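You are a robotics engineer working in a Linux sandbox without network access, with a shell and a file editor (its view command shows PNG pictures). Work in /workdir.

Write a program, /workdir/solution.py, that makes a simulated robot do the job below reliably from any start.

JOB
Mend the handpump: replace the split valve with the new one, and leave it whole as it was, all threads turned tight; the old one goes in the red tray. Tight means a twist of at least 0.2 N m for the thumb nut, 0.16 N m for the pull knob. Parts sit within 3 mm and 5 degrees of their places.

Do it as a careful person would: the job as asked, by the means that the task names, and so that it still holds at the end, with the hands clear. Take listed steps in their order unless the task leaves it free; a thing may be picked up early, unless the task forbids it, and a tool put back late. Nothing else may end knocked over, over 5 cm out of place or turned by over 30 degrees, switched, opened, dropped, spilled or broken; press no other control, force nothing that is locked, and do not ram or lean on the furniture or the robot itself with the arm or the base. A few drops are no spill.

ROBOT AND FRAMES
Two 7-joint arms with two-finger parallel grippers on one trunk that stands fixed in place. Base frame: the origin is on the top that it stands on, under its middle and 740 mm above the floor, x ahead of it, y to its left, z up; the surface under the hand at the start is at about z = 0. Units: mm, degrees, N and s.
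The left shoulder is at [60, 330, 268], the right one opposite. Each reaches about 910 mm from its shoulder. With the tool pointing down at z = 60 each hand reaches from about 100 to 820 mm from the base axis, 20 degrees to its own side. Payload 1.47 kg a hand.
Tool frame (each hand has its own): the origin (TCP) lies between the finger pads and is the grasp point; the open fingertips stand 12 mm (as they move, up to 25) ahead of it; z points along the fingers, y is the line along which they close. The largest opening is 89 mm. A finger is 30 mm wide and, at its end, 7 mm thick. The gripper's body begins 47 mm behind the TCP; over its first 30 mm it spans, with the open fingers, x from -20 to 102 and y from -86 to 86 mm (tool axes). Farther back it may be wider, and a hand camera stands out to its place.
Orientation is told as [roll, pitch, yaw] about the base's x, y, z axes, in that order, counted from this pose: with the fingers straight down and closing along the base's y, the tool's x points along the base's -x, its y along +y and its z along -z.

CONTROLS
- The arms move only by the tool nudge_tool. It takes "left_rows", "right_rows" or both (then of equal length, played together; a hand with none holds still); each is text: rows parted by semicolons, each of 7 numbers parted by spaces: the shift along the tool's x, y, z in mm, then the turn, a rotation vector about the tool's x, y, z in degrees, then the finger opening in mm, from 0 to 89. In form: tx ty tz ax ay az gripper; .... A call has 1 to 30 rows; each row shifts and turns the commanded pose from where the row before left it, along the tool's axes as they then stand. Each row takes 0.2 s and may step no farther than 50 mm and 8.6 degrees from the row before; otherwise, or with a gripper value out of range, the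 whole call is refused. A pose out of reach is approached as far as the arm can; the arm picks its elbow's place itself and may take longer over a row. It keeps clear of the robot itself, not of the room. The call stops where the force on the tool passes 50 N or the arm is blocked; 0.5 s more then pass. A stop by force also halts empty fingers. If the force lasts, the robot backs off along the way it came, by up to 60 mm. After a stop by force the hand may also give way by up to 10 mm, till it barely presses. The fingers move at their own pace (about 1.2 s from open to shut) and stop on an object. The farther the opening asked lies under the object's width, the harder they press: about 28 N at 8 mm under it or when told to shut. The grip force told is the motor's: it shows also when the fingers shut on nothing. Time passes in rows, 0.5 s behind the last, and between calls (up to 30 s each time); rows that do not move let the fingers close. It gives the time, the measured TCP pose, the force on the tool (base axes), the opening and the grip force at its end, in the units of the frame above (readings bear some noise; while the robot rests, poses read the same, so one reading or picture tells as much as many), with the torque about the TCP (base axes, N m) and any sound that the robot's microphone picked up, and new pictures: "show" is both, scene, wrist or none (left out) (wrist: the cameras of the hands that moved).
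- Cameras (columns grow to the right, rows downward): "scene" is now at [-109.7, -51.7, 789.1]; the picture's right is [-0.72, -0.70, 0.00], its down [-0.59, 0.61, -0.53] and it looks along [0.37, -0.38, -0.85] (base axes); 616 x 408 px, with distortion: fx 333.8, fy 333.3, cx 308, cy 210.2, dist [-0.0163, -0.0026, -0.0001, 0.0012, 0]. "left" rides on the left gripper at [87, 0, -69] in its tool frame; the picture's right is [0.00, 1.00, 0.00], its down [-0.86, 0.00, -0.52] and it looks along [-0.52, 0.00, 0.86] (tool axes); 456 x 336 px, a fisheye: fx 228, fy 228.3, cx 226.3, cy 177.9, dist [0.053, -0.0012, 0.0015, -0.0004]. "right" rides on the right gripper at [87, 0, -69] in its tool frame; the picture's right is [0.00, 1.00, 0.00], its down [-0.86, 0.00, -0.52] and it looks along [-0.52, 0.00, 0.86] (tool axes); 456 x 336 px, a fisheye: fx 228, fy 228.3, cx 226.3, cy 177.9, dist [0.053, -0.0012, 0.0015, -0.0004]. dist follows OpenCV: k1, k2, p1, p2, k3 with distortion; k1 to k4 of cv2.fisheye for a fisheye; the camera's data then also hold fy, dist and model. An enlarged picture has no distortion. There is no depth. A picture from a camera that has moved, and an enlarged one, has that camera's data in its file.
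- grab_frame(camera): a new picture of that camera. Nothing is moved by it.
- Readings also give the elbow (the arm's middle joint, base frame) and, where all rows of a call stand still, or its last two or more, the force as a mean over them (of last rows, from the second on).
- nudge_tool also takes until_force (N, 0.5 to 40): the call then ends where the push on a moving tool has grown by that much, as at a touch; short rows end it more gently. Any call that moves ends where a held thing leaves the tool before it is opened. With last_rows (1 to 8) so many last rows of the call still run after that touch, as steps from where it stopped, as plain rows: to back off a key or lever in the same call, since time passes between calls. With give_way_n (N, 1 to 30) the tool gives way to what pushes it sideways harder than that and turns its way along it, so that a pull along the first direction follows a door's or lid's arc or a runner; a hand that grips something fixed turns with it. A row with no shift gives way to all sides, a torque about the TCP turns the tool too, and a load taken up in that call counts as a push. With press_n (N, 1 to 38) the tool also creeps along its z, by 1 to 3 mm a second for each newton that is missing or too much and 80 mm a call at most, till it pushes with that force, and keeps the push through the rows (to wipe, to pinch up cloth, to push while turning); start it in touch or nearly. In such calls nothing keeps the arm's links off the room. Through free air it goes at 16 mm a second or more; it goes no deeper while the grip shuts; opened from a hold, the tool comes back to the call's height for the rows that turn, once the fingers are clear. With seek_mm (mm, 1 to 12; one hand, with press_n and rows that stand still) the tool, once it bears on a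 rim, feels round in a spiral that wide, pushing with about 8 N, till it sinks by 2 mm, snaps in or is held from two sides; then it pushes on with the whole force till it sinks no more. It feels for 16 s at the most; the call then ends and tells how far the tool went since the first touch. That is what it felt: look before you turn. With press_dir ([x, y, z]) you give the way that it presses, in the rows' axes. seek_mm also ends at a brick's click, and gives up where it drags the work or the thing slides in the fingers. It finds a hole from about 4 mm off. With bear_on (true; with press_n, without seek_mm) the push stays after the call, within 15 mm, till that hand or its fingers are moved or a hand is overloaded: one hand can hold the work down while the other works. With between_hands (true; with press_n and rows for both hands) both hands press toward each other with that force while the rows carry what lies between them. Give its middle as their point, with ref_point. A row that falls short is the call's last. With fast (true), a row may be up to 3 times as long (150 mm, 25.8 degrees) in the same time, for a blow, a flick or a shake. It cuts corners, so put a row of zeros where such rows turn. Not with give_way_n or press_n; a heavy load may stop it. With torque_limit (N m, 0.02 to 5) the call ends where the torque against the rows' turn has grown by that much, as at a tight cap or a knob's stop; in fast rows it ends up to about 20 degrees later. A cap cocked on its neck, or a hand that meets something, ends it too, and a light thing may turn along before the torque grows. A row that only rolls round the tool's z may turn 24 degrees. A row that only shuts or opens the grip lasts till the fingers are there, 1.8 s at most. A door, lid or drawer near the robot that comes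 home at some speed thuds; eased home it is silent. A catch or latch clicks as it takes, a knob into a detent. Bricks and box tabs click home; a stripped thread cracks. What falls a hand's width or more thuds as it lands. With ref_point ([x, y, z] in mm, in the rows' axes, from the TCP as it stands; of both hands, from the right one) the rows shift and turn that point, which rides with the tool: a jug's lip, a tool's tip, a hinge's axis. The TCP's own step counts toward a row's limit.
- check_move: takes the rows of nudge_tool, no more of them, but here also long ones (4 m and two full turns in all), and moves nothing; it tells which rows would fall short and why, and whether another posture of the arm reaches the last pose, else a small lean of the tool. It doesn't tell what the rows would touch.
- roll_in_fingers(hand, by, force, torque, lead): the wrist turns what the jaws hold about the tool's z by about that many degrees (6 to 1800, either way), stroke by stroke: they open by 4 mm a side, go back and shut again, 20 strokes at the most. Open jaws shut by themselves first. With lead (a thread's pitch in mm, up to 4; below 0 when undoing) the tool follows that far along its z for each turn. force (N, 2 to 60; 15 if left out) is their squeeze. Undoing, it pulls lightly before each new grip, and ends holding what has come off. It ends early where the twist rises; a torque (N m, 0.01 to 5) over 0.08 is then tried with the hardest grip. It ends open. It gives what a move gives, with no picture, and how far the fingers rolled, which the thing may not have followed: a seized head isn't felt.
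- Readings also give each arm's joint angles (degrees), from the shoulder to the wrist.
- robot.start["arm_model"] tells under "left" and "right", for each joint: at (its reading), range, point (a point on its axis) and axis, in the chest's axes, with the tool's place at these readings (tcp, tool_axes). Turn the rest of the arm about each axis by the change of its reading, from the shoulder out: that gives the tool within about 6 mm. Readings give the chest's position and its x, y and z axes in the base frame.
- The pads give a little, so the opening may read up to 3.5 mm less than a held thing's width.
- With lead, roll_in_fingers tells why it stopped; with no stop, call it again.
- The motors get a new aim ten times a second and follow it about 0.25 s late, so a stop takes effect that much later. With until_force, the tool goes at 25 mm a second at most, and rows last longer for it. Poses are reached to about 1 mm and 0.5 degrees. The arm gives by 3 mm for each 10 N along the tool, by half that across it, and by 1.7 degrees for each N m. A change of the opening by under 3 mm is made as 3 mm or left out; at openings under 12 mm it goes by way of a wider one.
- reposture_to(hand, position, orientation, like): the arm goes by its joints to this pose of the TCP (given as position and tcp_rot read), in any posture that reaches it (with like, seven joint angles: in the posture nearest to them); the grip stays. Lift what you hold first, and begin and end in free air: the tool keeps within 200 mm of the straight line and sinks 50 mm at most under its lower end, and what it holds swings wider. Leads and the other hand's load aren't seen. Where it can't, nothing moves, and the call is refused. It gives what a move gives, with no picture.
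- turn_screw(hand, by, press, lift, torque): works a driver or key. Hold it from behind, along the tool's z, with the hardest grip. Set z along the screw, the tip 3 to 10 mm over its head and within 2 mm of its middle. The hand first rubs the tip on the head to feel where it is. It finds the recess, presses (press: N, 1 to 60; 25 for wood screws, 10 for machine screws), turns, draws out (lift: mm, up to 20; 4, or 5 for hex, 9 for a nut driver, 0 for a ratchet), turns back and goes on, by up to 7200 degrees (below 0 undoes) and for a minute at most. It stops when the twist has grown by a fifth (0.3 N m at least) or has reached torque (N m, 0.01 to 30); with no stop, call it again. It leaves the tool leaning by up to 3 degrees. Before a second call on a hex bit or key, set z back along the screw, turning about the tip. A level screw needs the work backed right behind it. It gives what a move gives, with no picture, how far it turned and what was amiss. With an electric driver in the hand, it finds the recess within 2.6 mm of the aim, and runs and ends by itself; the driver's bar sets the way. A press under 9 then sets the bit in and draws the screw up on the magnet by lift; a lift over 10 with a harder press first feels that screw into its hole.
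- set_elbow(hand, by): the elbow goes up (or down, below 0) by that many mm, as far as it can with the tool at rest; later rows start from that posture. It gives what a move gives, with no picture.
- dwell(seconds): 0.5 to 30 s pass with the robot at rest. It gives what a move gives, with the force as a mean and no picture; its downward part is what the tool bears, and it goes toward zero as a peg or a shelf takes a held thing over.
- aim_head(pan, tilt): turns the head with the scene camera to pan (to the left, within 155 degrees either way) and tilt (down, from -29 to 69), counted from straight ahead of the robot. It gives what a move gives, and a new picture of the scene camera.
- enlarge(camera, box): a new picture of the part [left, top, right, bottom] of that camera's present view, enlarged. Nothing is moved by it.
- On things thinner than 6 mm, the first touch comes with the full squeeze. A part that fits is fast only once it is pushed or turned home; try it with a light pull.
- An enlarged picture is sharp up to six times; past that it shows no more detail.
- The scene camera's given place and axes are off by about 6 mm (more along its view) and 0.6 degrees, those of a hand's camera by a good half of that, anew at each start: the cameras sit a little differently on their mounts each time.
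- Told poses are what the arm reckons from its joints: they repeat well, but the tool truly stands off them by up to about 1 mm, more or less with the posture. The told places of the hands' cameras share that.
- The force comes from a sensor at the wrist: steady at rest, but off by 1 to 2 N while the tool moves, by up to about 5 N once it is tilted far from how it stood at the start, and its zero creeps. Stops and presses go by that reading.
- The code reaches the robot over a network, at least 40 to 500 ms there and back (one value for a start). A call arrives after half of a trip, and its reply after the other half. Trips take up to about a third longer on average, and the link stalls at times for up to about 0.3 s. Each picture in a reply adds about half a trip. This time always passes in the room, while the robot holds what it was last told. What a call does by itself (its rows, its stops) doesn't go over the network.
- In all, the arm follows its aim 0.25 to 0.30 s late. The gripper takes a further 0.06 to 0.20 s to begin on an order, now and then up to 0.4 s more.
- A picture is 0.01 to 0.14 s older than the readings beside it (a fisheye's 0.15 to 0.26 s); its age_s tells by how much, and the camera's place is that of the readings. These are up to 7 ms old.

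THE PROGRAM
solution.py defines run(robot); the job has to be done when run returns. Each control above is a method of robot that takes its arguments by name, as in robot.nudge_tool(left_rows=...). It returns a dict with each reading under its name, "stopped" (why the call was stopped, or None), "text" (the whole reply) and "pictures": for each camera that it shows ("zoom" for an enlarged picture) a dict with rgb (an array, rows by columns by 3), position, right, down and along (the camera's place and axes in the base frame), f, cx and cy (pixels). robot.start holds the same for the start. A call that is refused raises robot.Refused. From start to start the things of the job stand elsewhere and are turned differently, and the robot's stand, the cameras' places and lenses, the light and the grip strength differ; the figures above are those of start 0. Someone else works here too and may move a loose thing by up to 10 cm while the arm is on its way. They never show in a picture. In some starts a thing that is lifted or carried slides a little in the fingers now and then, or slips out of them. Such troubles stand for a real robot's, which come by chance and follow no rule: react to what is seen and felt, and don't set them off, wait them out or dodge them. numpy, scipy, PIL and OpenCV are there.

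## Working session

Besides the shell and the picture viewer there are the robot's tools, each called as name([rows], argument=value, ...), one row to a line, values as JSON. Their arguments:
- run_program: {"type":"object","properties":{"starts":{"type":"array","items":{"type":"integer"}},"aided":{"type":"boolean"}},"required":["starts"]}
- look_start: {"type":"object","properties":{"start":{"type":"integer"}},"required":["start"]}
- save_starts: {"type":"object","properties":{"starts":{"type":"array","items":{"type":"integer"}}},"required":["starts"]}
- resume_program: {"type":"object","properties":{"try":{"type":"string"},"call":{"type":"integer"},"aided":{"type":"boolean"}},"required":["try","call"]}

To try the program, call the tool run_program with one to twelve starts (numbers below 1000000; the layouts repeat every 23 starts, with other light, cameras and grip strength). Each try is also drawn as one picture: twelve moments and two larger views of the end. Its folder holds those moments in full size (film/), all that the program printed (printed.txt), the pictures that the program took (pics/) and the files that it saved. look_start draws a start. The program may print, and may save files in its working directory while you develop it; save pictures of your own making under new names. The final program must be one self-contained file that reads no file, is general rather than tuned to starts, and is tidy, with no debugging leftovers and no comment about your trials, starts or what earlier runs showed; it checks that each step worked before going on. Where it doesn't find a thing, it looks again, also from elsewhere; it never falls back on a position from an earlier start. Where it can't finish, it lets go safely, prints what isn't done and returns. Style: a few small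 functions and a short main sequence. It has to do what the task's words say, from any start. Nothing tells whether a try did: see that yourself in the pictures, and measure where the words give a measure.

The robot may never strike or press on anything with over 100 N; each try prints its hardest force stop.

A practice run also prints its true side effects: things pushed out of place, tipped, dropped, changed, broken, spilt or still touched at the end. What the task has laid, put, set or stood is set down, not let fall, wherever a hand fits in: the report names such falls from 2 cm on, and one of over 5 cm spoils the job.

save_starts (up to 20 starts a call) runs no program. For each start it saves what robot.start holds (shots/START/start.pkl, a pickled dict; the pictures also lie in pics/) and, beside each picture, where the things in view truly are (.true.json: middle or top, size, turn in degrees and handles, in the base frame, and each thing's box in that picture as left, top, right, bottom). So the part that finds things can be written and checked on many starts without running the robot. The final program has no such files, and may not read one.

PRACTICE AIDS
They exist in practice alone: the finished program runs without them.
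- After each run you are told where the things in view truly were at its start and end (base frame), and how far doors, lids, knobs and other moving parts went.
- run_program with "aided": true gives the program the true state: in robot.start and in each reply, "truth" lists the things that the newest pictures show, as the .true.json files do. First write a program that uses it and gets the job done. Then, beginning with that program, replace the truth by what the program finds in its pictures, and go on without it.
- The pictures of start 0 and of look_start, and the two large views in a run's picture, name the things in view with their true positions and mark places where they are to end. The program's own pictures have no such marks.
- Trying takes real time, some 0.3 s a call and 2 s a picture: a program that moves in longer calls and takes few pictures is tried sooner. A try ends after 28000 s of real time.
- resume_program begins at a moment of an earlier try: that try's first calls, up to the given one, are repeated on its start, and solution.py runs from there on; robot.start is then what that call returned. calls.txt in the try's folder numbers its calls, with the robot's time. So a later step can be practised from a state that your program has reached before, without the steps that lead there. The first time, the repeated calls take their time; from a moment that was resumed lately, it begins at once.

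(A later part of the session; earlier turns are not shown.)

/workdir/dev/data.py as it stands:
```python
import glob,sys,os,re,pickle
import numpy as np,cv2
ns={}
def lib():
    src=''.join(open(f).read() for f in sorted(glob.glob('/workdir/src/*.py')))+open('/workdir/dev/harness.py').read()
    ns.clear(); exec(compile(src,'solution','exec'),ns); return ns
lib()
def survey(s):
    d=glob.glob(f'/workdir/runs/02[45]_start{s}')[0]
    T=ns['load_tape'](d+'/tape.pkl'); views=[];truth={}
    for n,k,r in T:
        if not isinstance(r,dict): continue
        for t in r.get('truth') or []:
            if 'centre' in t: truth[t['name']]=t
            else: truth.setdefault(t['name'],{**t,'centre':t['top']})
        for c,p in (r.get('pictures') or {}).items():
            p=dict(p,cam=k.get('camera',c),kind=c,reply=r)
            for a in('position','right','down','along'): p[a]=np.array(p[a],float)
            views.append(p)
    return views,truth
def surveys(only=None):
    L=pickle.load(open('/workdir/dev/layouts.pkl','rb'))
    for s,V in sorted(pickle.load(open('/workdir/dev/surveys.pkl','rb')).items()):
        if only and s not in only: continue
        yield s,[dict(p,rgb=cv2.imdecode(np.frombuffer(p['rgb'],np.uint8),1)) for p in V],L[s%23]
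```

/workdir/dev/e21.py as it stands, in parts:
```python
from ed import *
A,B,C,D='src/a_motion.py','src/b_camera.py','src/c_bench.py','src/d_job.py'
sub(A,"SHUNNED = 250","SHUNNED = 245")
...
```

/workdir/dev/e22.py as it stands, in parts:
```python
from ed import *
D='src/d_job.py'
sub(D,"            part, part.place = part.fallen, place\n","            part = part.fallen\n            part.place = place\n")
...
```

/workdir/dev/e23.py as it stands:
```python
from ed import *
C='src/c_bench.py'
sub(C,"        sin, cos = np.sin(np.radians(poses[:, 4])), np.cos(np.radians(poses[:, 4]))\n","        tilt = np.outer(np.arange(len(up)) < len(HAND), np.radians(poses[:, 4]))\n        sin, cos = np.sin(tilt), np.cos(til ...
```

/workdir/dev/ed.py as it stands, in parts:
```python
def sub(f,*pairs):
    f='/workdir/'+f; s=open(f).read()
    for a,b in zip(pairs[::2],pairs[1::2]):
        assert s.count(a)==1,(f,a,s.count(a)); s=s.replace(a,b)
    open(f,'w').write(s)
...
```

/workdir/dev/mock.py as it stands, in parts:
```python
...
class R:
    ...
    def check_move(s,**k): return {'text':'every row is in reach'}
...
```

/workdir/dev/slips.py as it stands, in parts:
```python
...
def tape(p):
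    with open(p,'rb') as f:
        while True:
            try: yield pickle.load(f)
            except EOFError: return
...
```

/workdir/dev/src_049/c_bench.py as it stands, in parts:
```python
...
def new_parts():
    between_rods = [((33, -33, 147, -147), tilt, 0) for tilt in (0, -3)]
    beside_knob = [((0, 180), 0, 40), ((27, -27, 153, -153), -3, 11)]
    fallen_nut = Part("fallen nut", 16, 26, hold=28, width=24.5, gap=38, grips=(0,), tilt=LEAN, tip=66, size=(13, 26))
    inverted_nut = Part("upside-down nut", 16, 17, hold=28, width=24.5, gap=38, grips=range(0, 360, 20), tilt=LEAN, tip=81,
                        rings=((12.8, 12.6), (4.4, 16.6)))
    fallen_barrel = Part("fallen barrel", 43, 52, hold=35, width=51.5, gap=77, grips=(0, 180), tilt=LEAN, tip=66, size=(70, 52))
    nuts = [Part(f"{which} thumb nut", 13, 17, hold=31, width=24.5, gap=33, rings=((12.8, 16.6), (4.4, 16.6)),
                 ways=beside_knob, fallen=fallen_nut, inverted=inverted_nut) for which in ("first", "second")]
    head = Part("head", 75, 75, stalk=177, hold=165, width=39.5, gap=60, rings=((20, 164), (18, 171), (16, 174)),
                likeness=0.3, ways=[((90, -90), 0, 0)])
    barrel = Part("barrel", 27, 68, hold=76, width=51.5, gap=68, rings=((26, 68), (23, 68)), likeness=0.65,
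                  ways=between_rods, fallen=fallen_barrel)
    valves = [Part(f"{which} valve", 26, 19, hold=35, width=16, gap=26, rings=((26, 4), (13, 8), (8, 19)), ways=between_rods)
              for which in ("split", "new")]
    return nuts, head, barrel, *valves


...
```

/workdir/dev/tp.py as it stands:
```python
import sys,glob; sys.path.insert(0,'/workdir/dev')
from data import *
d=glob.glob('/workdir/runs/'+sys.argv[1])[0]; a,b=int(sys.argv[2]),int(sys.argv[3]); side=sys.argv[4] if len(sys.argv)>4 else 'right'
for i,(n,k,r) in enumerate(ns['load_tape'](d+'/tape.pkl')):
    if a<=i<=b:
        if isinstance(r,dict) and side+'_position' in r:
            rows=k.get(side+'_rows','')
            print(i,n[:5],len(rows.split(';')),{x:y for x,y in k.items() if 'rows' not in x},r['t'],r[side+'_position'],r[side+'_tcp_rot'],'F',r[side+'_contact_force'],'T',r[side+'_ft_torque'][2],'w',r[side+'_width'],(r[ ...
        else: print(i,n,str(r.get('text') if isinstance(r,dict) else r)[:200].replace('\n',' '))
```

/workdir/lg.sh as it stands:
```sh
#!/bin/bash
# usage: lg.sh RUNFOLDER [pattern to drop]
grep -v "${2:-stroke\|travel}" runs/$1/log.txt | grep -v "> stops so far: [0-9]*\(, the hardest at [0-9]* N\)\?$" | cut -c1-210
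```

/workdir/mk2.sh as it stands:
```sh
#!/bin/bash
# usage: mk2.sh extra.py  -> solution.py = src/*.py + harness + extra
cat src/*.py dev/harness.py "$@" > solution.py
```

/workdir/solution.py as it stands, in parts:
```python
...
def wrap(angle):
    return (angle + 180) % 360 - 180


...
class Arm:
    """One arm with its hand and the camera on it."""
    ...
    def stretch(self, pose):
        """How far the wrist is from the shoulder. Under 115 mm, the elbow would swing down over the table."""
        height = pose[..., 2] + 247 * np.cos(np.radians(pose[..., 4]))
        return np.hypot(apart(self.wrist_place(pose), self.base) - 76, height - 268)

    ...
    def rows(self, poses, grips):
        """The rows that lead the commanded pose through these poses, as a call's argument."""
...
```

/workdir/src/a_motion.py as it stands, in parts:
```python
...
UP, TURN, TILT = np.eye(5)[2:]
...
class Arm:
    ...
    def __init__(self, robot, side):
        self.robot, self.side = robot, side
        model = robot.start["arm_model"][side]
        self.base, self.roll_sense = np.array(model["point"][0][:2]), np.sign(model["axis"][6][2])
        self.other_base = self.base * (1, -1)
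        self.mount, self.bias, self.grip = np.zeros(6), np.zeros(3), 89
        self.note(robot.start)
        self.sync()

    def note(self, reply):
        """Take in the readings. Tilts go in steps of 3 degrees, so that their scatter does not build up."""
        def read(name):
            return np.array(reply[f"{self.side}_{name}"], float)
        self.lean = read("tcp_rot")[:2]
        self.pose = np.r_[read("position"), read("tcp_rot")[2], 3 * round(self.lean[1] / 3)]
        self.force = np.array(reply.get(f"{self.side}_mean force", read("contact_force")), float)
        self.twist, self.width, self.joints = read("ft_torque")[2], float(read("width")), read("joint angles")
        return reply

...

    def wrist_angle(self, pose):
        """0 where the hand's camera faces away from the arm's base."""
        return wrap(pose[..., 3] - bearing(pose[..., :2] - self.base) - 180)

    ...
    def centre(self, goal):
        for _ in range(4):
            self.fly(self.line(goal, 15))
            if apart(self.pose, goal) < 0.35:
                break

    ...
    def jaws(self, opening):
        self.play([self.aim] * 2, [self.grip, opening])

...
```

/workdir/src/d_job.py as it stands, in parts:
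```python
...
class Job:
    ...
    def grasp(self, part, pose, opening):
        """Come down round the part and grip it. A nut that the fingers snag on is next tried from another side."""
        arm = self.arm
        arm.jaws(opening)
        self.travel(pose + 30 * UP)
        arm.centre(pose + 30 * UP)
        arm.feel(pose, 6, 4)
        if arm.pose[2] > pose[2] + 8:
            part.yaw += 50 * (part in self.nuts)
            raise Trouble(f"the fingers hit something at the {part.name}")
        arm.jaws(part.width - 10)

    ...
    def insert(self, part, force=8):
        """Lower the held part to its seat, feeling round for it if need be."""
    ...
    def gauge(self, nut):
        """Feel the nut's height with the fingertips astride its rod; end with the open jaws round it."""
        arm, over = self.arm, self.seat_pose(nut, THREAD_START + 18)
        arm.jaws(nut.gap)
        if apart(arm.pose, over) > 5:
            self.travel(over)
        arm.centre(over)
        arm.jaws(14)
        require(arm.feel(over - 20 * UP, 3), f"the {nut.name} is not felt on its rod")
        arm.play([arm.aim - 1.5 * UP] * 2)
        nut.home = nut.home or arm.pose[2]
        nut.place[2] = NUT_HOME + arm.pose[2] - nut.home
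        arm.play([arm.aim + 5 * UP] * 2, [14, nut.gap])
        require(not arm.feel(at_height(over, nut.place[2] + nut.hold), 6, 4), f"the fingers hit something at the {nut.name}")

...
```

```bash
cd /workdir; cat > dev/tz.py <<'P'
import sys,glob,pickle,re,numpy as np
for d in sorted(sum((glob.glob('/workdir/runs/'+p) for p in sys.argv[1:]),[])):
    T=[]
    with open(d+'/tape.pkl','rb') as f:
        while True:
            try: n,k,r=pickle.load(f)
            except EOFError: break
            if isinstance(r,dict): r.pop('pictures',None)
            T.append((n,k,r))
    log=open(d+'/log.txt').read(); side=re.search(r'pump (left|right)',log).group(1)
    out=[]
    for m in re.finditer(r'#(\d+)  wind \((0\.\d+), \d+\) True ([-\d.]+)',log):
        i=int(m.group(1)); w0=T[i][2][side+'_width']
        zs=[]
        for n,k,r in T[i+1:i+6]:
            if isinstance(r,dict) and side+'_width' in r and r[side+'_width']>w0+5: zs.append(r[side+'_ft_torque'][2])
        out.append('%s:%.2f(z%+.2f)'%(m.group(2),float(m.group(3)),np.mean(zs[:2]) if zs else 9))
    print(d[-12:],side[0],*out)
P
python3 dev/tz.py '049*' '050*' '047*'
```

```text
047_start100 r 0.24:0.26(z-0.01) 0.12:0.14(z+0.01) 0.3:0.34(z+0.01) 0.3:0.38(z+0.01) 0.3:0.34(z+0.01)
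047_start101 r 0.24:0.33(z+0.01) 0.12:0.14(z+0.01) 0.3:0.30(z+0.01) 0.3:0.37(z+0.02) 0.3:0.31(z+0.02)
047_start102 r 0.24:0.25(z+0.01) 0.12:0.13(z+0.01) 0.3:0.37(z-0.01) 0.3:0.38(z+0.00) 0.3:0.40(z-0.01)
047_start103 l 0.24:0.27(z+0.00) 0.12:0.16(z+0.01) 0.3:0.32(z+0.01) 0.3:0.38(z+0.01) 0.3:0.34(z+0.01)
/047_start92 r 0.24:0.31(z+0.01) 0.12:0.15(z+0.03) 0.3:0.33(z+0.02) 0.3:0.30(z+0.03) 0.3:0.38(z+0.03)
/047_start93 r 0.24:0.30(z+0.01) 0.12:0.15(z+0.01) 0.3:0.36(z+0.01) 0.3:0.40(z+0.00) 0.3:0.39(z+0.01)
/047_start94 r 0.24:0.37(z+0.00) 0.12:0.13(z+0.01) 0.3:0.34(z+0.01) 0.3:0.40(z+0.01) 0.3:0.36(z+0.02)
/047_start95 r 0.24:0.28(z+0.01) 0.12:0.16(z+0.01) 0.3:0.30(z+0.01) 0.3:0.34(z+0.00) 0.3:0.35(z+0.01)
/047_start96 r 0.24:0.28(z-0.01) 0.12:0.16(z-0.01) 0.3:0.37(z-0.01) 0.3:0.32(z-0.01) 0.3:0.34(z-0.01)
/047_start97 r 0.24:0.29(z+0.00) 0.12:0.13(z+0.00) 0.3:0.30(z-0.01) 0.3:0.34(z+0.00) 0.3:0.30(z+0.00)
/047_start98 r 0.24:0.40(z-0.01) 0.12:0.12(z-0.01) 0.3:0.30(z-0.01) 0.3:0.31(z-0.01) 0.3:0.31(z-0.01)
/047_start99 r 0.24:0.29(z+0.00) 0.12:0.12(z-0.01) 0.3:0.31(z-0.01) 0.3:0.32(z+0.00) 0.3:0.30(z-0.01)
049_start104 r 0.24:0.35(z-0.01) 0.12:0.13(z-0.01) 0.3:0.30(z-0.02) 0.3:0.33(z-0.03) 0.3:0.31(z-0.03)
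049_start105 l 0.24:0.30(z-0.01) 0.12:0.12(z-0.01) 0.3:0.33(z+0.00) 0.3:0.36(z-0.02) 0.3:0.32(z-0.01)
049_start106 r 0.24:0.31(z+0.03) 0.12:0.13(z+0.04) 0.3:0.30(z+0.04) 0.3:0.38(z+0.03) 0.3:0.37(z+0.03)
049_start107 r 0.24:0.31(z+0.00) 0.12:0.14(z+0.01) 0.3:0.34(z+0.00) 0.3:0.33(z+0.00) 0.3:0.30(z+0.01)
049_start108 r 0.24:0.31(z+0.01) 0.12:0.13(z+0.00) 0.3:0.31(z+0.00) 0.3:0.35(z-0.01) 0.3:0.33(z+0.00)
049_start109 r 0.24:0.25(z-0.01) 0.12:0.14(z+0.00) 0.3:0.30(z+0.00) 0.3:0.36(z+0.00) 0.3:0.30(z+0.00)
049_start110 l 0.24:0.33(z+0.01) 0.12:0.12(z-0.01) 0.3:0.31(z+0.00) 0.3:0.31(z+0.01) 0.3:0.30(z-0.01)
049_start111 r 0.24:0.31(z-0.03) 0.12:0.12(z-0.01) 0.3:0.37(z-0.01) 0.3:0.35(z-0.01) 0.3:0.30(z-0.01)
049_start112 l
049_start113 r 0.24:0.32(z+0.00) 0.12:0.12(z+0.01) 0.3:0.37(z+0.01) 0.3:0.31(z+0.01) 0.3:0.37(z+0.01)
049_start114 l 0.24:0.34(z-0.02) 0.12:0.13(z-0.03) 0.3:0.31(z-0.03) 0.3:0.34(z-0.02) 0.3:0.33(z-0.03)
049_start115 r 0.24:0.30(z+0.03) 0.12:0.13(z+0.02) 0.3:0.34(z+0.01) 0.3:0.41(z+0.02) 0.3:0.37(z+0.02)
050_start116 r 0.24:0.41(z+0.01) 0.12:0.13(z+0.03) 0.3:0.31(z+0.02) 0.3:0.47(z+0.03) 0.3:0.36(z+0.02)
050_start117 r 0.24:0.27(z-0.01) 0.12:0.12(z-0.01) 0.3:0.32(z-0.01) 0.3:0.34(z-0.01) 0.3:0.30(z-0.01)
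050_start118 r 0.24:0.33(z+0.01) 0.12:0.15(z+0.01) 0.3:0.31(z+0.02) 0.3:0.33(z+0.01) 0.3:0.34(z+0.01)
050_start119 r 0.24:0.28(z-0.01) 0.12:0.12(z-0.01) 0.3:0.32(z-0.01) 0.3:0.36(z+0.00) 0.3:0.33(z-0.01)
050_start120 r 0.24:0.43(z+0.03) 0.12:0.16(z+0.02) 0.3:0.47(z+0.02) 0.3:0.38(z+0.03) 0.3:0.42(z+0.03)
050_start121 r 0.24:0.28(z+0.00) 0.12:0.12(z+0.02) 0.3:0.36(z+0.01) 0.3:0.40(z+0.01) 0.3:0.38(z-0.01)
050_start122 r 0.24:0.28(z-0.01) 0.12:0.22(z+0.00) 0.3:0.34(z+0.01) 0.3:0.33(z+0.00) 0.3:0.37(z+0.01)
050_start123 r 0.24:0.29(z-0.01) 0.12:0.15(z-0.01) 0.3:0.32(z-0.02) 0.3:0.32(z-0.02) 0.3:0.30(z-0.01)
050_start124 r 0.24:0.27(z-0.03) 0.12:0.15(z+0.00) 0.3:0.35(z+0.01) 0.3:0.34(z-0.01) 0.3:0.36(z+0.01)
050_start125 r 0.24:0.34(z-0.01) 0.12:0.12(z-0.01) 0.3:0.37(z-0.01) 0.3:0.40(z+0.00) 0.3:0.32(z-0.01)
050_start126 r 0.24:0.30(z-0.02) 0.12:0.14(z-0.03) 0.3:0.32(z-0.01) 0.3:0.30(z-0.03) 0.3:0.30(z-0.01)
050_start132 r 0.24:0.32(z-0.07) 0.12:0.15(z-0.08) 0.3:0.31(z-0.10) 0.3:0.35(z-0.08) 0.3:0.30(z-0.08)
```

```bash
cd /workdir; python3 dev/tp.py 050_start132 1034 1037 | cut -c1-200; grep "pump right" runs/050_start132/log.txt
cat src/*.py > solution.py; cat >> solution.py <<'P'

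def run(robot):
    arm=Arm(robot,'right') if 'arm_model' in robot.start else None
    import pickle
    if arm is None:
        with open('/workdir/runs/050_start132/tape.pkl','rb') as f: st=pickle.load(f)[2]
        class R: pass
        r=R(); r.start=dict(st,**{k:v for k,v in robot.start.items()}); r.check_move=robot.check_move; arm=Arm(r,'right')
    arm.grip=33
    print(arm.pose,arm.joints)
    for tilt in (0,-2,-3,-4,-5,-6,-9):
        out=[]
        for g in range(220,130,-6):
            yaws=np.linspace(arm.pose[3],wrap(45+g),6)
            poses=np.array([np.r_[arm.pose[:2],176.5+0.2*abs(tilt),y,tilt] for y in yaws])
            t=robot.check_move(**arm.rows(poses,[33]*6))['text']
            out.append('%d:%s'%(g,'ok' if 'every row' in t else t.split('short by')[-1].split(';')[0].replace(' mm and ','/').replace(' degrees','').strip()[:9]))
            if g in(190,160) and 'every' not in t: print('   ',tilt,g,t[:200])
        print(tilt,*out,'stretch',np.round(arm.stretch(np.array([np.r_[arm.pose[:2],176.5,45+g,tilt] for g in (220,200,180,160,140)]))))
P
```

```text
1034 nudge 2 {} 2323.0 [27.7, -213.5, 188.7] [0.0, -2.9, -107.9] F [0.2, -0.9, 2.3] T -0.09 w 13.6 
1035 nudge 2 {} 2324.7 [27.6, -213.7, 192.2] [0.1, -3.3, -107.9] F [0.2, -0.3, -0.1] T -0.09 w 32.5 
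1036 nudge 6 {'until_force': 6} 2326.8 [27.5, -213.8, 177.8] [0.1, -3.3, -107.9] F [0.3, -0.2, -0.1] T -0.08 w 32.5 
1037 nudge 8 {} 2330.3 [27.4, -213.6, 178.6] [0.1, -3.4, -96.8] F [-0.4, -0.2, -0.1] T -0.07 w 25.2 
  79.8 #65 pump right [  64.1 -175.9    0. ] 45.0 mount [3.3 0.4 1.  0.  0.1 0.1] [([180], 0), ([-153], -3), ([90, -90], 0), ([-147], -3), ([-147], -3)]
```

resume_program(try="050_start132", call=1036, aided=true)

```text
start 132: the program ran to its end; ended at 2370 s after 105 calls; force stops 0; side effects: none; picture: runs/051_start132/film.png
truly, at the start (base frame, mm): new valve middle [180.0, -224.0, 10.0], turned -152.0 degrees; pump barrel middle [64.0, -177.0, 62.0], turned 45.0 degrees; spout head middle [79.0, -192.0, 111.0], turned 45.0 degrees; red gasket middle [64.0, -177.0, 136.0], turned 45.0 degrees; guide plate middle [64.0, -177.0, 151.0], turned 45.0 degrees; thumb nut middle [27.0, -214.0, 155.0], turned 45.0 degrees; thumb nut middle [100.0, -140.0, 155.0], turned 45.0 degrees; pull knob middle [64.0, -177.0, 197.0], turned 45.0 degrees; red tray top [185.0, -52.0, 4.0], turned 148.0 degrees
truly, at the end (base frame, mm): new valve middle [63.0, -177.0, 34.0], turned 45.0 degrees; pump barrel middle [64.0, -176.0, 62.0], turned 45.0 degrees; spout head middle [79.0, -192.0, 111.0], turned 45.0 degrees; red gasket middle [63.0, -176.0, 136.0], turned 45.0 degrees; guide plate middle [63.0, -176.0, 151.0], turned 45.0 degrees; thumb nut middle [27.0, -214.0, 155.0], turned 131.0 degrees; thumb nut middle [100.0, -140.0, 155.0], turned 37.0 degrees; pull knob middle [64.0, -176.0, 197.0], turned 44.0 degrees; split valve middle [186.0, -50.0, 14.0], turned 6.0 degrees; red tray top [185.0, -52.0, 4.0], turned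 148.0 degrees; red tray middle [185.0, -52.0, 12.0], turned 148.0 degrees; leaflet middle [-266.0, -147.0, 133.0], turned 34.0 degrees; comb frame middle [-279.0, -463.0, 60.0], turned 45.0 degrees; comb frame middle [-304.0, -488.0, 60.0], turned 45.0 degrees
20:ok 214:ok 208:ok 202:ok 196:ok 190:ok 184:ok 178:ok 172:0.0/5.0 166:0.0/8.0 160:0.0/8.0 154:0.0/12.0 148:0.0/6.0 142:0.0/9.0 136:0.0/13.0 stretch [162. 162. 162. 162. 162.]
    -2 160 right hand would fall short: row 5, 6 (row 5: the arm would meet the robot's body; short by 0.0 mm and 6.0 degrees; no clear posture reaches the last pose from here; it does with the tool turned by [-
-2 220:ok 214:ok 208:ok 202:ok 196:ok 190:ok 184:ok 178:ok 172:0.0/4.0 166:0.0/8.0 160:0.0/6.0 154:0.0/10.0 148:0.0/4.0 142:0.0/7.0 136:0.0/11.0 stretch [164. 164. 163. 162. 161.]
    -3 160 right hand would fall short: row 5, 6 (row 5: the arm would meet the robot's body; short by 0.0 mm and 5.0 degrees; no clear posture reaches the last pose from here; it does with the tool turned by [-
-3 220:ok 214:ok 208:ok 202:ok 196:ok 190:ok 184:ok 178:ok 172:ok 166:0.0/8.0 160:0.0/5.0 154:0.0/9.0 148:0.0/14.0 142:0.0/7.0 136:0.0/10.0 stretch [165. 165. 164. 162. 161.]
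    -4 160 right hand would fall short: row 5, 6 (row 5: the arm would meet the robot's body; short by 0.0 mm and 4.0 degrees; no clear posture reaches the last pose from here; it does with the tool turned by [-
-4 220:ok 214:ok 208:ok 202:ok 196:ok 190:ok 184:ok 178:ok 172:ok 166:0.0/8.0 160:0.0/4.0 154:0.0/9.0 148:0.0/14.0 142:0.0/6.0 136:0.0/9.0 stretch [166. 166. 164. 162. 161.]
    -5 160 right hand would fall short: row 5, 6 (row 5: the arm would meet the robot's body; short by 0.0 mm and 3.0 degrees; no clear posture reaches the last pose from here; it does with the tool turned by [-
-5 220:ok 214:ok 208:ok 202:ok 196:ok 190:ok 184:ok 178:ok 172:ok 166:0.0/7.0 160:0.0/3.0 154:0.0/8.0 148:0.0/13.0 142:0.0/4.0 136:0.0/8.0 stretch [168. 166. 165. 162. 160.]
    -6 160 right hand would fall short: row 6 (row 6: the arm would meet the robot's body; short by 0.0 mm and 12.0 degrees; no clear posture reaches the last pose from here; it does with the tool turned by [-5.
-6 220:ok 214:ok 208:ok 202:ok 196:ok 190:ok 184:ok 178:ok 172:ok 166:0.0/6.0 160:0.0/12.0 154:0.0/7.0 148:0.0/12.0 142:0.0/4.0 136:0.0/7.0 stretch [169. 167. 165. 163. 160.]
    -9 160 right hand would fall short: row 6 (row 6: the arm would meet the robot's body; short by 0.0 mm and 9.0 degrees; no clear posture reaches the last pose from here; it does with the tool turned by [-5.0
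-9 220:ok 214:ok 208:ok 202:ok 196:ok 190:ok 184:ok 178:ok 172:ok 166:0.0/3.0 160:0.0/9.0 154:0.0/5.0 148:0.0/9.0 142:0.0/15.0 136:0.0/5.0 stretch [173. 170. 167. 163. 159.]
```

```bash
cd /workdir; rm -rf dev/src_050; cp -r src dev/src_050
python3 - <<'P'
import sys; sys.path.insert(0,'dev')
from ed import *
sub('src/c_bench.py',
'''    beside_knob = [((0, 180), 0, 40), ((27, -27, 153, -153), -3, 11)]
''','''    beside_knob = [((0, 180), 0, 40)] + [((off, -off, 180 - off, off - 180), -3, 40 - off) for off in (20, 24, 28)]
''')
sub('src/a_motion.py',
'''        self.mount, self.bias, self.grip = np.zeros(6), np.zeros(3), 89
''','''        self.mount, self.bias, self.grip, self.idle_twist = np.zeros(6), np.zeros(3), 89, 0
''',
'''        self.twist, self.width, self.joints = read("ft_torque")[2], float(read("width")), read("joint angles")
''','''        self.twist, self.width, self.joints = read("ft_torque")[2] - self.idle_twist, float(read("width")), read("joint angles")
''',
'''    def wrist_angle(self, pose):
''','''    def tare(self):
        """The sensor's zero creeps: what it reads with the hand in free air counts as no twist."""
        self.idle_twist, self.twist = self.idle_twist + self.twist, 0

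    def wrist_angle(self, pose):
''')
sub('src/d_job.py',
'''        arm.centre(pose + 30 * UP)
''','''        arm.centre(pose + 30 * UP)
        arm.tare()
''',
'''        arm.jaws(14)
''','''        arm.jaws(14)
        arm.tare()
''')
P
./mk2.sh dev/log.py; awk 'length>128{print FILENAME": "length": "$0}' src/*.py; cd dev; timeout 500 python3 mock.py 2>&1 | tail -3 | cut -c1-200
```

```text
tighten the first nut: the first thumb nut does not get tight in its place
Not done: tighten the first nut; try the second nut again
1500 {'first thumb nut': 147.0, 'second thumb nut': 147.0}
```

```bash
cd /workdir; cat dev/mock.py | cut -c1-220
```

```text
from data import *
globals().update(ns)
import pickle,types
B=pickle.load(open('/workdir/dev/benches.pkl','rb'))
start=load_tape('/workdir/runs/027_start6/tape.pkl')[0][2]
class R:
    Refused=KeyError
    def __init__(s): s.start=start; s.r={k:v for k,v in start.items() if k not in('pictures','truth')}; s.r.update(stopped=None,text=''); s.nz={}; s.on={}; s.n=0
    def check_move(s,**k): return {'text':'every row is in reach'}
    def set_elbow(s,**k): return dict(s.r)
    reposture_to=set_elbow
    def nudge_tool(s,right_rows=None,left_rows=None,**o):
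        s.n+=1
        r=s.r; r['stopped']=None; p=np.array(r['right_position'],float); A=tool_axes(*r['right_tcp_rot']); held=job.held
        for row in right_rows.split(';'):
            v=np.array(row.split(),float); assert np.linalg.norm(v[:3])<=50 and np.linalg.norm(v[3:6])<=24,row
            p=p+A@v[:3]; A=A@Rotation.from_rotvec(v[3:6],degrees=True).as_matrix()
            near=[n for n in job.nuts if apart(p,n.seat)<5]; floor=-99
            if held: floor=held.hold+(held.seat[2] if apart(p,held.seat)<8 else 0)
            elif near and abs(v[6]-14)<.1: floor=s.nz.get(near[0].name,147)+41.5
            r['right_width']=v[6]+10 if any(abs(v[6]-(q.width-10))<.01 for q in(*job.nuts,job.head,job.barrel,job.new_valve)) else v[6]
            if near and not held and r['right_width']==24.5: s.nz[near[0].name]=float(np.clip(s.nz.get(near[0].name,147)-v[5]/360*1.25,147,154.5))
            r['right_ft_torque']=[0,0,.35*(held is job.head or bool(near) and s.nz.get(near[0].name)==147)]
            if o.get('torque_limit') and r['right_ft_torque'][2]: r['stopped']='torque'
            if p[2]<floor:
                p[2]=floor
                if o: r['stopped']='touch'; break
        r['right_position']=p; r['right_tcp_rot']=Rotation.from_matrix(A@np.diag([-1.,1,-1])).as_euler('xyz',degrees=True)
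        r['right_contact_force']=[0,0,-9*(held is job.head and p[2]>held.hold+5+43*(apart(p,held.seat)<8))]
        return dict(r)
robot=R(); job=Job(robot)
def survey():
    s=6; b=job.bench=Bench.__new__(Bench); b.__dict__.update(B[s]); b.cells=plane(XS,YS,0); T=b.T
    for th,n in ((job.pump,'pull knob'),(job.tray,'red tray'),(job.new_valve,'new valve')): th.place=np.r_[T[n]['centre'][:2],0]; th.yaw=T[n]['yaw']
    job.pump.yaw=45; b.things=[job.pump,job.tray,job.new_valve]; job.helper,job.worker=job.arms; job.arm=job.worker
    job.set_seats(np.r_[job.pump.place[:2],job.pump.yaw])
    for p in (*job.nuts,job.head,job.barrel,job.old_valve,job.new_valve): job.check_grips(p)
    for p in (*job.nuts,job.head,job.barrel,job.old_valve): p.place=p.seat.copy(); p.yaw=45; p.untouched=True; b.things.append(p)
    job.kept_free.place=np.r_[job.berth(job.head,0)[:2],0]; b.things.append(job.kept_free)
job.survey=survey; job.locate=lambda *a:0; job.finds=lambda *a:1; Arm.close_up=lambda *a:0
ns['ear_holes']=lambda v,g,z:g+(1,2,.3); ns['Job']=lambda r:job
run(robot); print(robot.n,robot.nz)
```

```bash
cd /workdir; sed -i "s/or bool(near) and s.nz.get(near\[0\].name)==147)/or bool(near) and r['right_width']==24.5 and s.nz.get(near[0].name)==147)/" dev/mock.py; cd dev; timeout 500 python3 mock.py 2>&1 | tail -3 | cut -c1-200; cd ..; ./mk2.sh dev/log.py
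```

```text
The pump is mended.
481 {'first thumb nut': 147.0, 'second thumb nut': 147.0}
```

run_program(starts=[155,178,201,224,128,129])

```text
start 155: the program ran to its end; ended at 2253 s after 1152 calls; force stops 0; side effects: none; picture: runs/052_start155/film.png
truly, at the start (base frame, mm): new valve middle [180.0, -224.0, 10.0], turned -152.0 degrees; pump barrel middle [64.0, -177.0, 62.0], turned 45.0 degrees; spout head middle [79.0, -192.0, 111.0], turned 45.0 degrees; red gasket middle [64.0, -177.0, 136.0], turned 45.0 degrees; guide plate middle [64.0, -177.0, 151.0], turned 45.0 degrees; thumb nut middle [27.0, -214.0, 155.0], turned 45.0 degrees; thumb nut middle [100.0, -140.0, 155.0], turned 45.0 degrees; pull knob middle [64.0, -177.0, 197.0], turned 45.0 degrees; red tray top [185.0, -52.0, 4.0], turned 147.0 degrees
truly, at the end (base frame, mm): new valve middle [64.0, -176.0, 34.0], turned 44.0 degrees; pump barrel middle [63.0, -176.0, 62.0], turned 40.0 degrees; spout head middle [79.0, -192.0, 111.0], turned 45.0 degrees; guide plate middle [63.0, -176.0, 151.0], turned 45.0 degrees; thumb nut middle [27.0, -214.0, 155.0], turned 58.0 degrees; thumb nut middle [100.0, -140.0, 155.0], turned 57.0 degrees; pull knob middle [64.0, -176.0, 197.0], turned 45.0 degrees; split valve middle [185.0, -52.0, 14.0], turned 27.0 degrees; red tray top [185.0, -52.0, 4.0], turned 147.0 degrees; leaflet middle [-266.0, -147.0, 133.0], turned 34.0 degrees
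put in the new valve: the valve is held the wrong way round
put in the new valve: the fingers missed the new valve
put in the new valve: the valve is held the wrong way round
The pump is mended.
sim 2253 real 2634 calls 1153

start 178: the program ran to its end; ended at 2041 s after 1059 calls; force stops 0; side effects: none; picture: runs/052_start178/film.png
truly, at the start (base frame, mm): new valve middle [180.0, -224.0, 10.0], turned -152.0 degrees; pump barrel middle [64.0, -177.0, 62.0], turned 45.0 degrees; spout head middle [79.0, -192.0, 111.0], turned 45.0 degrees; red gasket middle [64.0, -177.0, 136.0], turned 45.0 degrees; guide plate middle [64.0, -177.0, 151.0], turned 45.0 degrees; thumb nut middle [27.0, -214.0, 155.0], turned 45.0 degrees; thumb nut middle [100.0, -140.0, 155.0], turned 45.0 degrees; pull knob middle [64.0, -177.0, 197.0], turned 45.0 degrees; red tray top [185.0, -52.0, 4.0], turned 148.0 degrees; red tray middle [185.0, -52.0, 12.0], turned 148.0 degrees
truly, at the end (base frame, mm): new valve middle [65.0, -177.0, 34.0], turned 44.0 degrees; pump barrel middle [64.0, -176.0, 62.0], turned 45.0 degrees; spout head middle [79.0, -192.0, 111.0], turned 45.0 degrees; guide plate middle [63.0, -176.0, 151.0], turned 45.0 degrees; thumb nut middle [27.0, -214.0, 155.0], turned 63.0 degrees; thumb nut middle [100.0, -140.0, 155.0], turned 43.0 degrees; pull knob middle [64.0, -176.0, 197.0], turned 46.0 degrees; split valve middle [185.0, -52.0, 14.0], turned 27.0 degrees; red tray top [185.0, -52.0, 4.0], turned 148.0 degrees; leaflet middle [-266.0, -147.0, 133.0], turned 34.0 degrees
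put in the new valve: the valve is held the wrong way round
put back the head: the arm was stopped: stopped in row 2 (right hand): the arm was blocked (arm near the robot's body); the commanded pose is now the measured one
The pump is mended.
sim 2041 real 2480 calls 1060

start 201: the program ran to its end; ended at 2163 s after 1172 calls; force stops 0; side effects: none; picture: runs/052_start201/film.png
truly, at the start (base frame, mm): new valve middle [180.0, -224.0, 10.0], turned -152.0 degrees; pump barrel middle [64.0, -177.0, 62.0], turned 45.0 degrees; spout head middle [79.0, -192.0, 111.0], turned 45.0 degrees; red gasket middle [64.0, -177.0, 136.0], turned 45.0 degrees; guide plate middle [64.0, -177.0, 151.0], turned 45.0 degrees; thumb nut middle [27.0, -214.0, 155.0], turned 45.0 degrees; thumb nut middle [100.0, -140.0, 155.0], turned 45.0 degrees; pull knob middle [64.0, -177.0, 197.0], turned 45.0 degrees; red tray top [185.0, -52.0, 4.0], turned 148.0 degrees; red tray middle [185.0, -52.0, 12.0], turned 148.0 degrees
truly, at the end (base frame, mm): new valve middle [64.0, -176.0, 34.0], turned 46.0 degrees; pump barrel middle [64.0, -176.0, 62.0], turned 45.0 degrees; spout head middle [78.0, -192.0, 111.0], turned 45.0 degrees; guide plate middle [63.0, -176.0, 151.0], turned 45.0 degrees; thumb nut middle [27.0, -214.0, 155.0], turned 81.0 degrees; thumb nut middle [100.0, -140.0, 155.0], turned 22.0 degrees; pull knob middle [63.0, -177.0, 197.0], turned 45.0 degrees; split valve middle [186.0, -52.0, 14.0], turned 27.0 degrees; red tray top [185.0, -52.0, 4.0], turned 148.0 degrees; leaflet middle [-266.0, -147.0, 133.0], turned 34.0 degrees
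put in the new valve: the valve is held the wrong way round
put back the head: the arm was stopped: stopped in row 1 (right hand): the arm was blocked (arm near the robot's body); the commanded pose is now the measured one
The pump is mended.
sim 2162 real 2627 calls 1173

start 224: the program ran to its end; ended at 2460 s after 1150 calls; force stops 0; side effects: none; picture: runs/052_start224/film.png
truly, at the start (base frame, mm): new valve middle [180.0, -224.0, 10.0], turned -152.0 degrees; pump barrel middle [64.0, -177.0, 62.0], turned 45.0 degrees; spout head middle [79.0, -192.0, 111.0], turned 45.0 degrees; guide plate middle [64.0, -177.0, 151.0], turned 45.0 degrees; thumb nut middle [27.0, -214.0, 155.0], turned 45.0 degrees; thumb nut middle [100.0, -140.0, 155.0], turned 45.0 degrees; pull knob middle [64.0, -177.0, 197.0], turned 45.0 degrees; red tray top [185.0, -52.0, 4.0], turned 148.0 degrees; red tray middle [185.0, -52.0, 12.0], turned 148.0 degrees
truly, at the end (base frame, mm): new valve middle [64.0, -176.0, 33.0], turned 44.0 degrees; pump barrel middle [64.0, -177.0, 62.0], turned 45.0 degrees; spout head middle [78.0, -192.0, 111.0], turned 45.0 degrees; guide plate middle [63.0, -176.0, 151.0], turned 45.0 degrees; thumb nut middle [27.0, -214.0, 155.0], turned 53.0 degrees; thumb nut middle [100.0, -140.0, 155.0], turned 50.0 degrees; pull knob middle [63.0, -177.0, 197.0], turned 45.0 degrees; split valve middle [185.0, -51.0, 14.0], turned 28.0 degrees; red tray top [185.0, -52.0, 4.0], turned 148.0 degrees; leaflet middle [-266.0, -147.0, 133.0], turned 34.0 degrees
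put in the new valve: the valve is held the wrong way round
put in the new valve: the valve sits askew
The pump is mended.
sim 2460 real 2800 calls 1151

start 128: the program ran to its end; ended at 1413 s after 795 calls; force stops 0; side effects: none; picture: runs/052_start128/film.png
truly, at the start (base frame, mm): new valve middle [269.0, 119.0, 10.0], turned 121.0 degrees; pump barrel middle [120.0, -30.0, 62.0], turned 90.0 degrees; spout head middle [142.0, -30.0, 111.0], turned 90.0 degrees; red gasket middle [120.0, -30.0, 136.0], turned 90.0 degrees; guide plate middle [120.0, -30.0, 151.0], turned 90.0 degrees; thumb nut middle [120.0, -82.0, 155.0], turned 90.0 degrees; thumb nut middle [120.0, 22.0, 155.0], turned 90.0 degrees; pull knob middle [120.0, -30.0, 197.0], turned 90.0 degrees; red tray top [113.0, 123.0, 4.0], turned 72.0 degrees
truly, at the end (base frame, mm): pump barrel middle [120.0, -31.0, 62.0], turned 90.0 degrees; pump plunger middle [120.0, -30.0, 115.0], turned 90.0 degrees; spout head middle [141.0, -30.0, 111.0], turned 90.0 degrees; red gasket middle [119.0, -30.0, 136.0], turned 90.0 degrees; guide plate middle [119.0, -30.0, 151.0], turned 90.0 degrees; thumb nut middle [120.0, -82.0, 155.0], turned 144.0 degrees; thumb nut middle [120.0, 22.0, 155.0], turned 102.0 degrees; pull knob middle [120.0, -30.0, 197.0], turned 90.0 degrees; split valve middle [113.0, 123.0, 14.0], turned 124.0 degrees; red tray top [113.0, 123.0, 4.0], turned 72.0 degrees; end wall middle [44.0, -651.0, 53.0], turned 90.0 degrees; comb frame middle [80.0, -582.0, 60.0], turned 90.0 degrees; yellow front wall middle [108.0, -697.0, 53.0], turned 0.0 degrees; white long wall middle [108.0, -739.0, 53.0], turned 0.0 degrees; comb frame middle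 [80.0, -546.0, 60.0], turned 90.0 degrees; end wall middle [172.0, -651.0, 53.0], turned 90.0 degrees
put the split valve in the tray: the arm was stopped: stopped in row 11 (left hand): the held thing left the tool; the commanded pose is now the measured one
The pump is mended.
sim 1413 real 1694 calls 796

start 129: the program ran to its end; ended at 1549 s after 787 calls; force stops 0; side effects: none; picture: runs/052_start129/film.png
truly, at the start (base frame, mm): new valve middle [316.0, -511.0, 10.0], turned -178.0 degrees; pump barrel middle [247.0, -276.0, 62.0], turned -45.0 degrees; pump plunger middle [247.0, -276.0, 115.0], turned -45.0 degrees; spout head middle [232.0, -291.0, 111.0], turned -45.0 degrees; red gasket middle [247.0, -276.0, 136.0], turned -45.0 degrees; guide plate middle [247.0, -276.0, 151.0], turned -45.0 degrees; thumb nut middle [211.0, -239.0, 155.0], turned -45.0 degrees; thumb nut middle [284.0, -313.0, 155.0], turned -45.0 degrees; pull knob middle [247.0, -276.0, 197.0], turned -45.0 degrees; red tray top [198.0, -414.0, 4.0], turned -8.0 degrees; leaflet middle [326.0, -54.0, 133.0], turned -60.0 degrees; red tray middle [198.0, -414.0, 12.0], turned -8.0 degrees
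truly, at the end (base frame, mm): new valve middle [248.0, -276.0, 34.0], turned -44.0 degrees; pump barrel middle [248.0, -276.0, 62.0], turned -44.0 degrees; spout head middle [232.0, -291.0, 111.0], turned -45.0 degrees; red gasket middle [248.0, -275.0, 136.0], turned -45.0 degrees; guide plate middle [248.0, -275.0, 151.0], turned -45.0 degrees; thumb nut middle [211.0, -239.0, 155.0], turned 7.0 degrees; thumb nut middle [284.0, -313.0, 155.0], turned -84.0 degrees; pull knob middle [247.0, -275.0, 197.0], turned -45.0 degrees; split valve middle [197.0, -408.0, 14.0], turned 131.0 degrees; red tray top [198.0, -414.0, 4.0], turned -8.0 degrees; leaflet middle [326.0, -54.0, 133.0], turned -60.0 degrees; red tray middle [198.0, -414.0, 12.0], turned -8.0 degrees
The pump is mended.
sim 1549 real 1903 calls 788
```

```bash
cd /workdir; for s in 178 201; do echo == $s; grep "pump right" runs/052_start$s/log.txt | cut -c1-220; ./lg.sh 052_start$s 'stroke\|rings' | grep -B12 -A22 "> .*blocked" | cut -c1-200; done
```

```text
== 178
  70.2 #74 pump right [  63.9 -176.4    0. ] 45.3 mount [-2.8  1.6  0.9 -0.2 -0.1 -0.1] [([180], 0), ([-156], -3), ([90, -90], 0), ([-147], -3), ([-147], -3)]
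1063.7 #559 took head [ 370.5 -114.1  183.7  135.7    0. ] w 39.3 shift 0.48 F [ 0.2 -0.1 -8. ]
1070.3 #562  travel [  63.6 -176.8  345.   135.     0. ] J [ 52. -68.  14. 141.  14. 106. 106.]
1072.5 #564   bears 7.9
1075.8 #570   bears 7.9
1086.4 #579   feel 310.0 3 False 310.4 F [ 0.2  0.  -8. ]
1087.8 #580   bears 7.9
1093.7 #581   feel 275.0 3 False 274.3 F [ 0.5  0.  -8.1]
1095.0 #582   bears 8.1
1095.0 #582  thread_head True [ 2.7 -0.6]
1104.1 #586   feel 249.5 4 True 253.5 F [ 0.   0.3 -5.6]
1118.4 #594  wind (0.24, 60) True 0.26 127.3
1119.3 #595 let go head [  64.3 -177.   209.1  134.6    0. ] dz 1.1 w 39.3 F [ 1.1  0.8 -2.4] phi -134 J [-80.  21. 166.]
1121.7 #597    > stopped in row 2 (right hand): the arm was blocked (arm near the robot's body); the commanded pose is now the measured one
1128.5 #602  travel [  63.6 -176.8  278.   135.1    0. ] J [ 53. -75.  17. 154.  17. 100. 105.]
1128.5 #604 locate head [  63.3 -176.9   43. ]
1134.2 #608  travel [  63.6 -176.8  238.   135.1    0. ] J [ 54. -79.  20. 161.  19.  96. 105.]
1140.8 #612   bears -0.91
1149.8 #615   bears 7.9
1149.8 #615 took head [  63.6 -177.   350.8  135.5    0. ] w 39.3 shift -0.36 F [ 0.4 -0.1 -7.9]
1152.0 #618  travel [  63.6 -176.8  345.   135.2    0. ] J [ 55. -68.  13. 141.  13. 106. 108.]
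1154.2 #620   bears 8.0
1160.2 #629   bears 8.1
1170.9 #638   feel 310.0 3 False 309.6 F [ 0.4  0.1 -7.8]
1172.2 #639   bears 7.7
1178.1 #640   feel 275.0 3 False 273.1 F [ 1.1  0.4 -7.5]
1179.4 #641   bears 7.6
1179.4 #641  thread_head True [ 0.8 -2.1]
1184.9 #643   feel 249.5 4 True 254.9 F [ 0.4  0.2 -6.5]
1201.3 #653  wind (0.24, 60) True 0.25 127.9
1202.2 #654 let go head [  63.7 -176.2  208.2  135.3    0. ] dz 0.2 w 39.3 F [ 0.3 -0.4  3.2] phi -133 J [-80.  20. 167.]
1224.3 #663  travel [288.6  50.9 101.  239.    0. ] J [ 63.   6.  -4. 133.   0.  41.  -1.]
1224.3 #665 locate second thumb nut [288.3  50.    0. ]
1230.3 #670  travel [ 288.3   50.    61.6 -135.5   -3. ] J [ 69.  13. -10. 131.   4.  39.  11.]
1237.5 #674 took second thumb nut [ 288.6   50.6   46.2 -135.7   -3. ] w 25.2 shift 0.02 F [ 0.3 -0.1 -0.3]
1247.2 #677  travel [  26.9 -213.6  206.1 -111.2   -3. ] J [ 90. -82.   8. 169.   9.  97.  22.]
== 201
  67.8 #83 pump right [  63.5 -176.9    0. ] 44.6 mount [-1.2  3.9  5.2  0.1  0.1  0. ] [([180], 0), ([-152], -3), ([90, -90], 0), ([-147], -3), ([-147], -3)]
1122.5 #613 took head [ 372.  -103.1  184.8  134.4    0. ] w 39.2 shift -0.21 F [-0.  -0.1 -8.1]
1129.2 #616  travel [  63.7 -176.9  345.   134.8    0. ] J [ 45. -70.  16. 141.  16. 108. 100.]
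1131.2 #618   bears 7.9
1136.2 #627   bears 7.7
1145.0 #635   feel 310.0 3 False 311.2 F [ 0.5  0.  -8.1]
1146.2 #636   bears 7.9
1152.0 #637   feel 275.0 3 False 274.6 F [ 0.4 -0.3 -7.8]
1153.3 #638   bears 7.9
1153.3 #638  thread_head True [ 3.  -2.7]
1158.6 #640   feel 249.5 4 True 255.3 F [ 0.4  0.  -7.2]
1173.9 #650  wind (0.24, 60) True 0.25 127.0
1174.8 #651 let go head [  63.5 -176.9  208.2  134.5    0. ] dz 0.2 w 39.2 F [ 0.6 -0.2  0.4] phi -134 J [-81.  22. 166.]
1177.1 #653    > stopped in row 1 (right hand): the arm was blocked (arm near the robot's body); the commanded pose is now the measured one
1183.1 #658  travel [  63.7 -176.9  278.   135.     0. ] J [ 50. -76.  18. 154.  18. 101. 104.]
1183.1 #660 locate head [  63.3 -177.6   43. ]
1188.3 #664  travel [  63.7 -176.9  238.   135.     0. ] J [ 55. -78.  19. 161.  19.  96. 106.]
1196.9 #671   bears -0.6
1205.6 #674   bears 8.3
1205.6 #674 took head [  63.5 -176.9  350.4  135.2    0. ] w 39.6 shift -0.09 F [ 0.6 -0.2 -8.3]
1207.5 #677  travel [  63.7 -176.9  345.   135.2    0. ] J [ 55. -68.  13. 141.  12. 106. 108.]
1209.6 #679   bears 7.6
1217.8 #687   feel 310.0 3 True 320.0 F [-0.1 -0.7 -7.9]
1217.8 #687  thread_head False [ 1.63 -0.04]
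1221.0 #689   bears 7.7
1230.4 #698   feel 310.0 3 False 309.8 F [ 0.5  0.  -7.5]
1231.6 #699   bears 7.4
1237.4 #700   feel 275.0 3 False 273.3 F [ 0.4  0.  -7.2]
1238.6 #701   bears 7.3
1238.6 #701  thread_head True [ 2.7 -0. ]
1243.9 #703   feel 249.5 4 True 255.6 F [ 0.2  0.  -7.4]
1259.2 #713  wind (0.24, 60) True 0.26 127.1
1260.0 #714 let go head [  63.8 -176.6  208.6  135.     0. ] dz 0.6 w 39.6 F [0.8 0.3 0.4] phi -134 J [-79.  20. 167.]
1281.7 #723  travel [287.4  52.8 101.  239.3   0. ] J [ 64.   6.  -4. 132.   1.  42.  -1.]
1281.7 #725 locate second thumb nut [287.6  53.2   0. ]
1287.0 #730  travel [ 287.6   53.2   61.6 -131.7   -3. ] J [ 69.  13. -10. 131.   5.  39.   7.]
```

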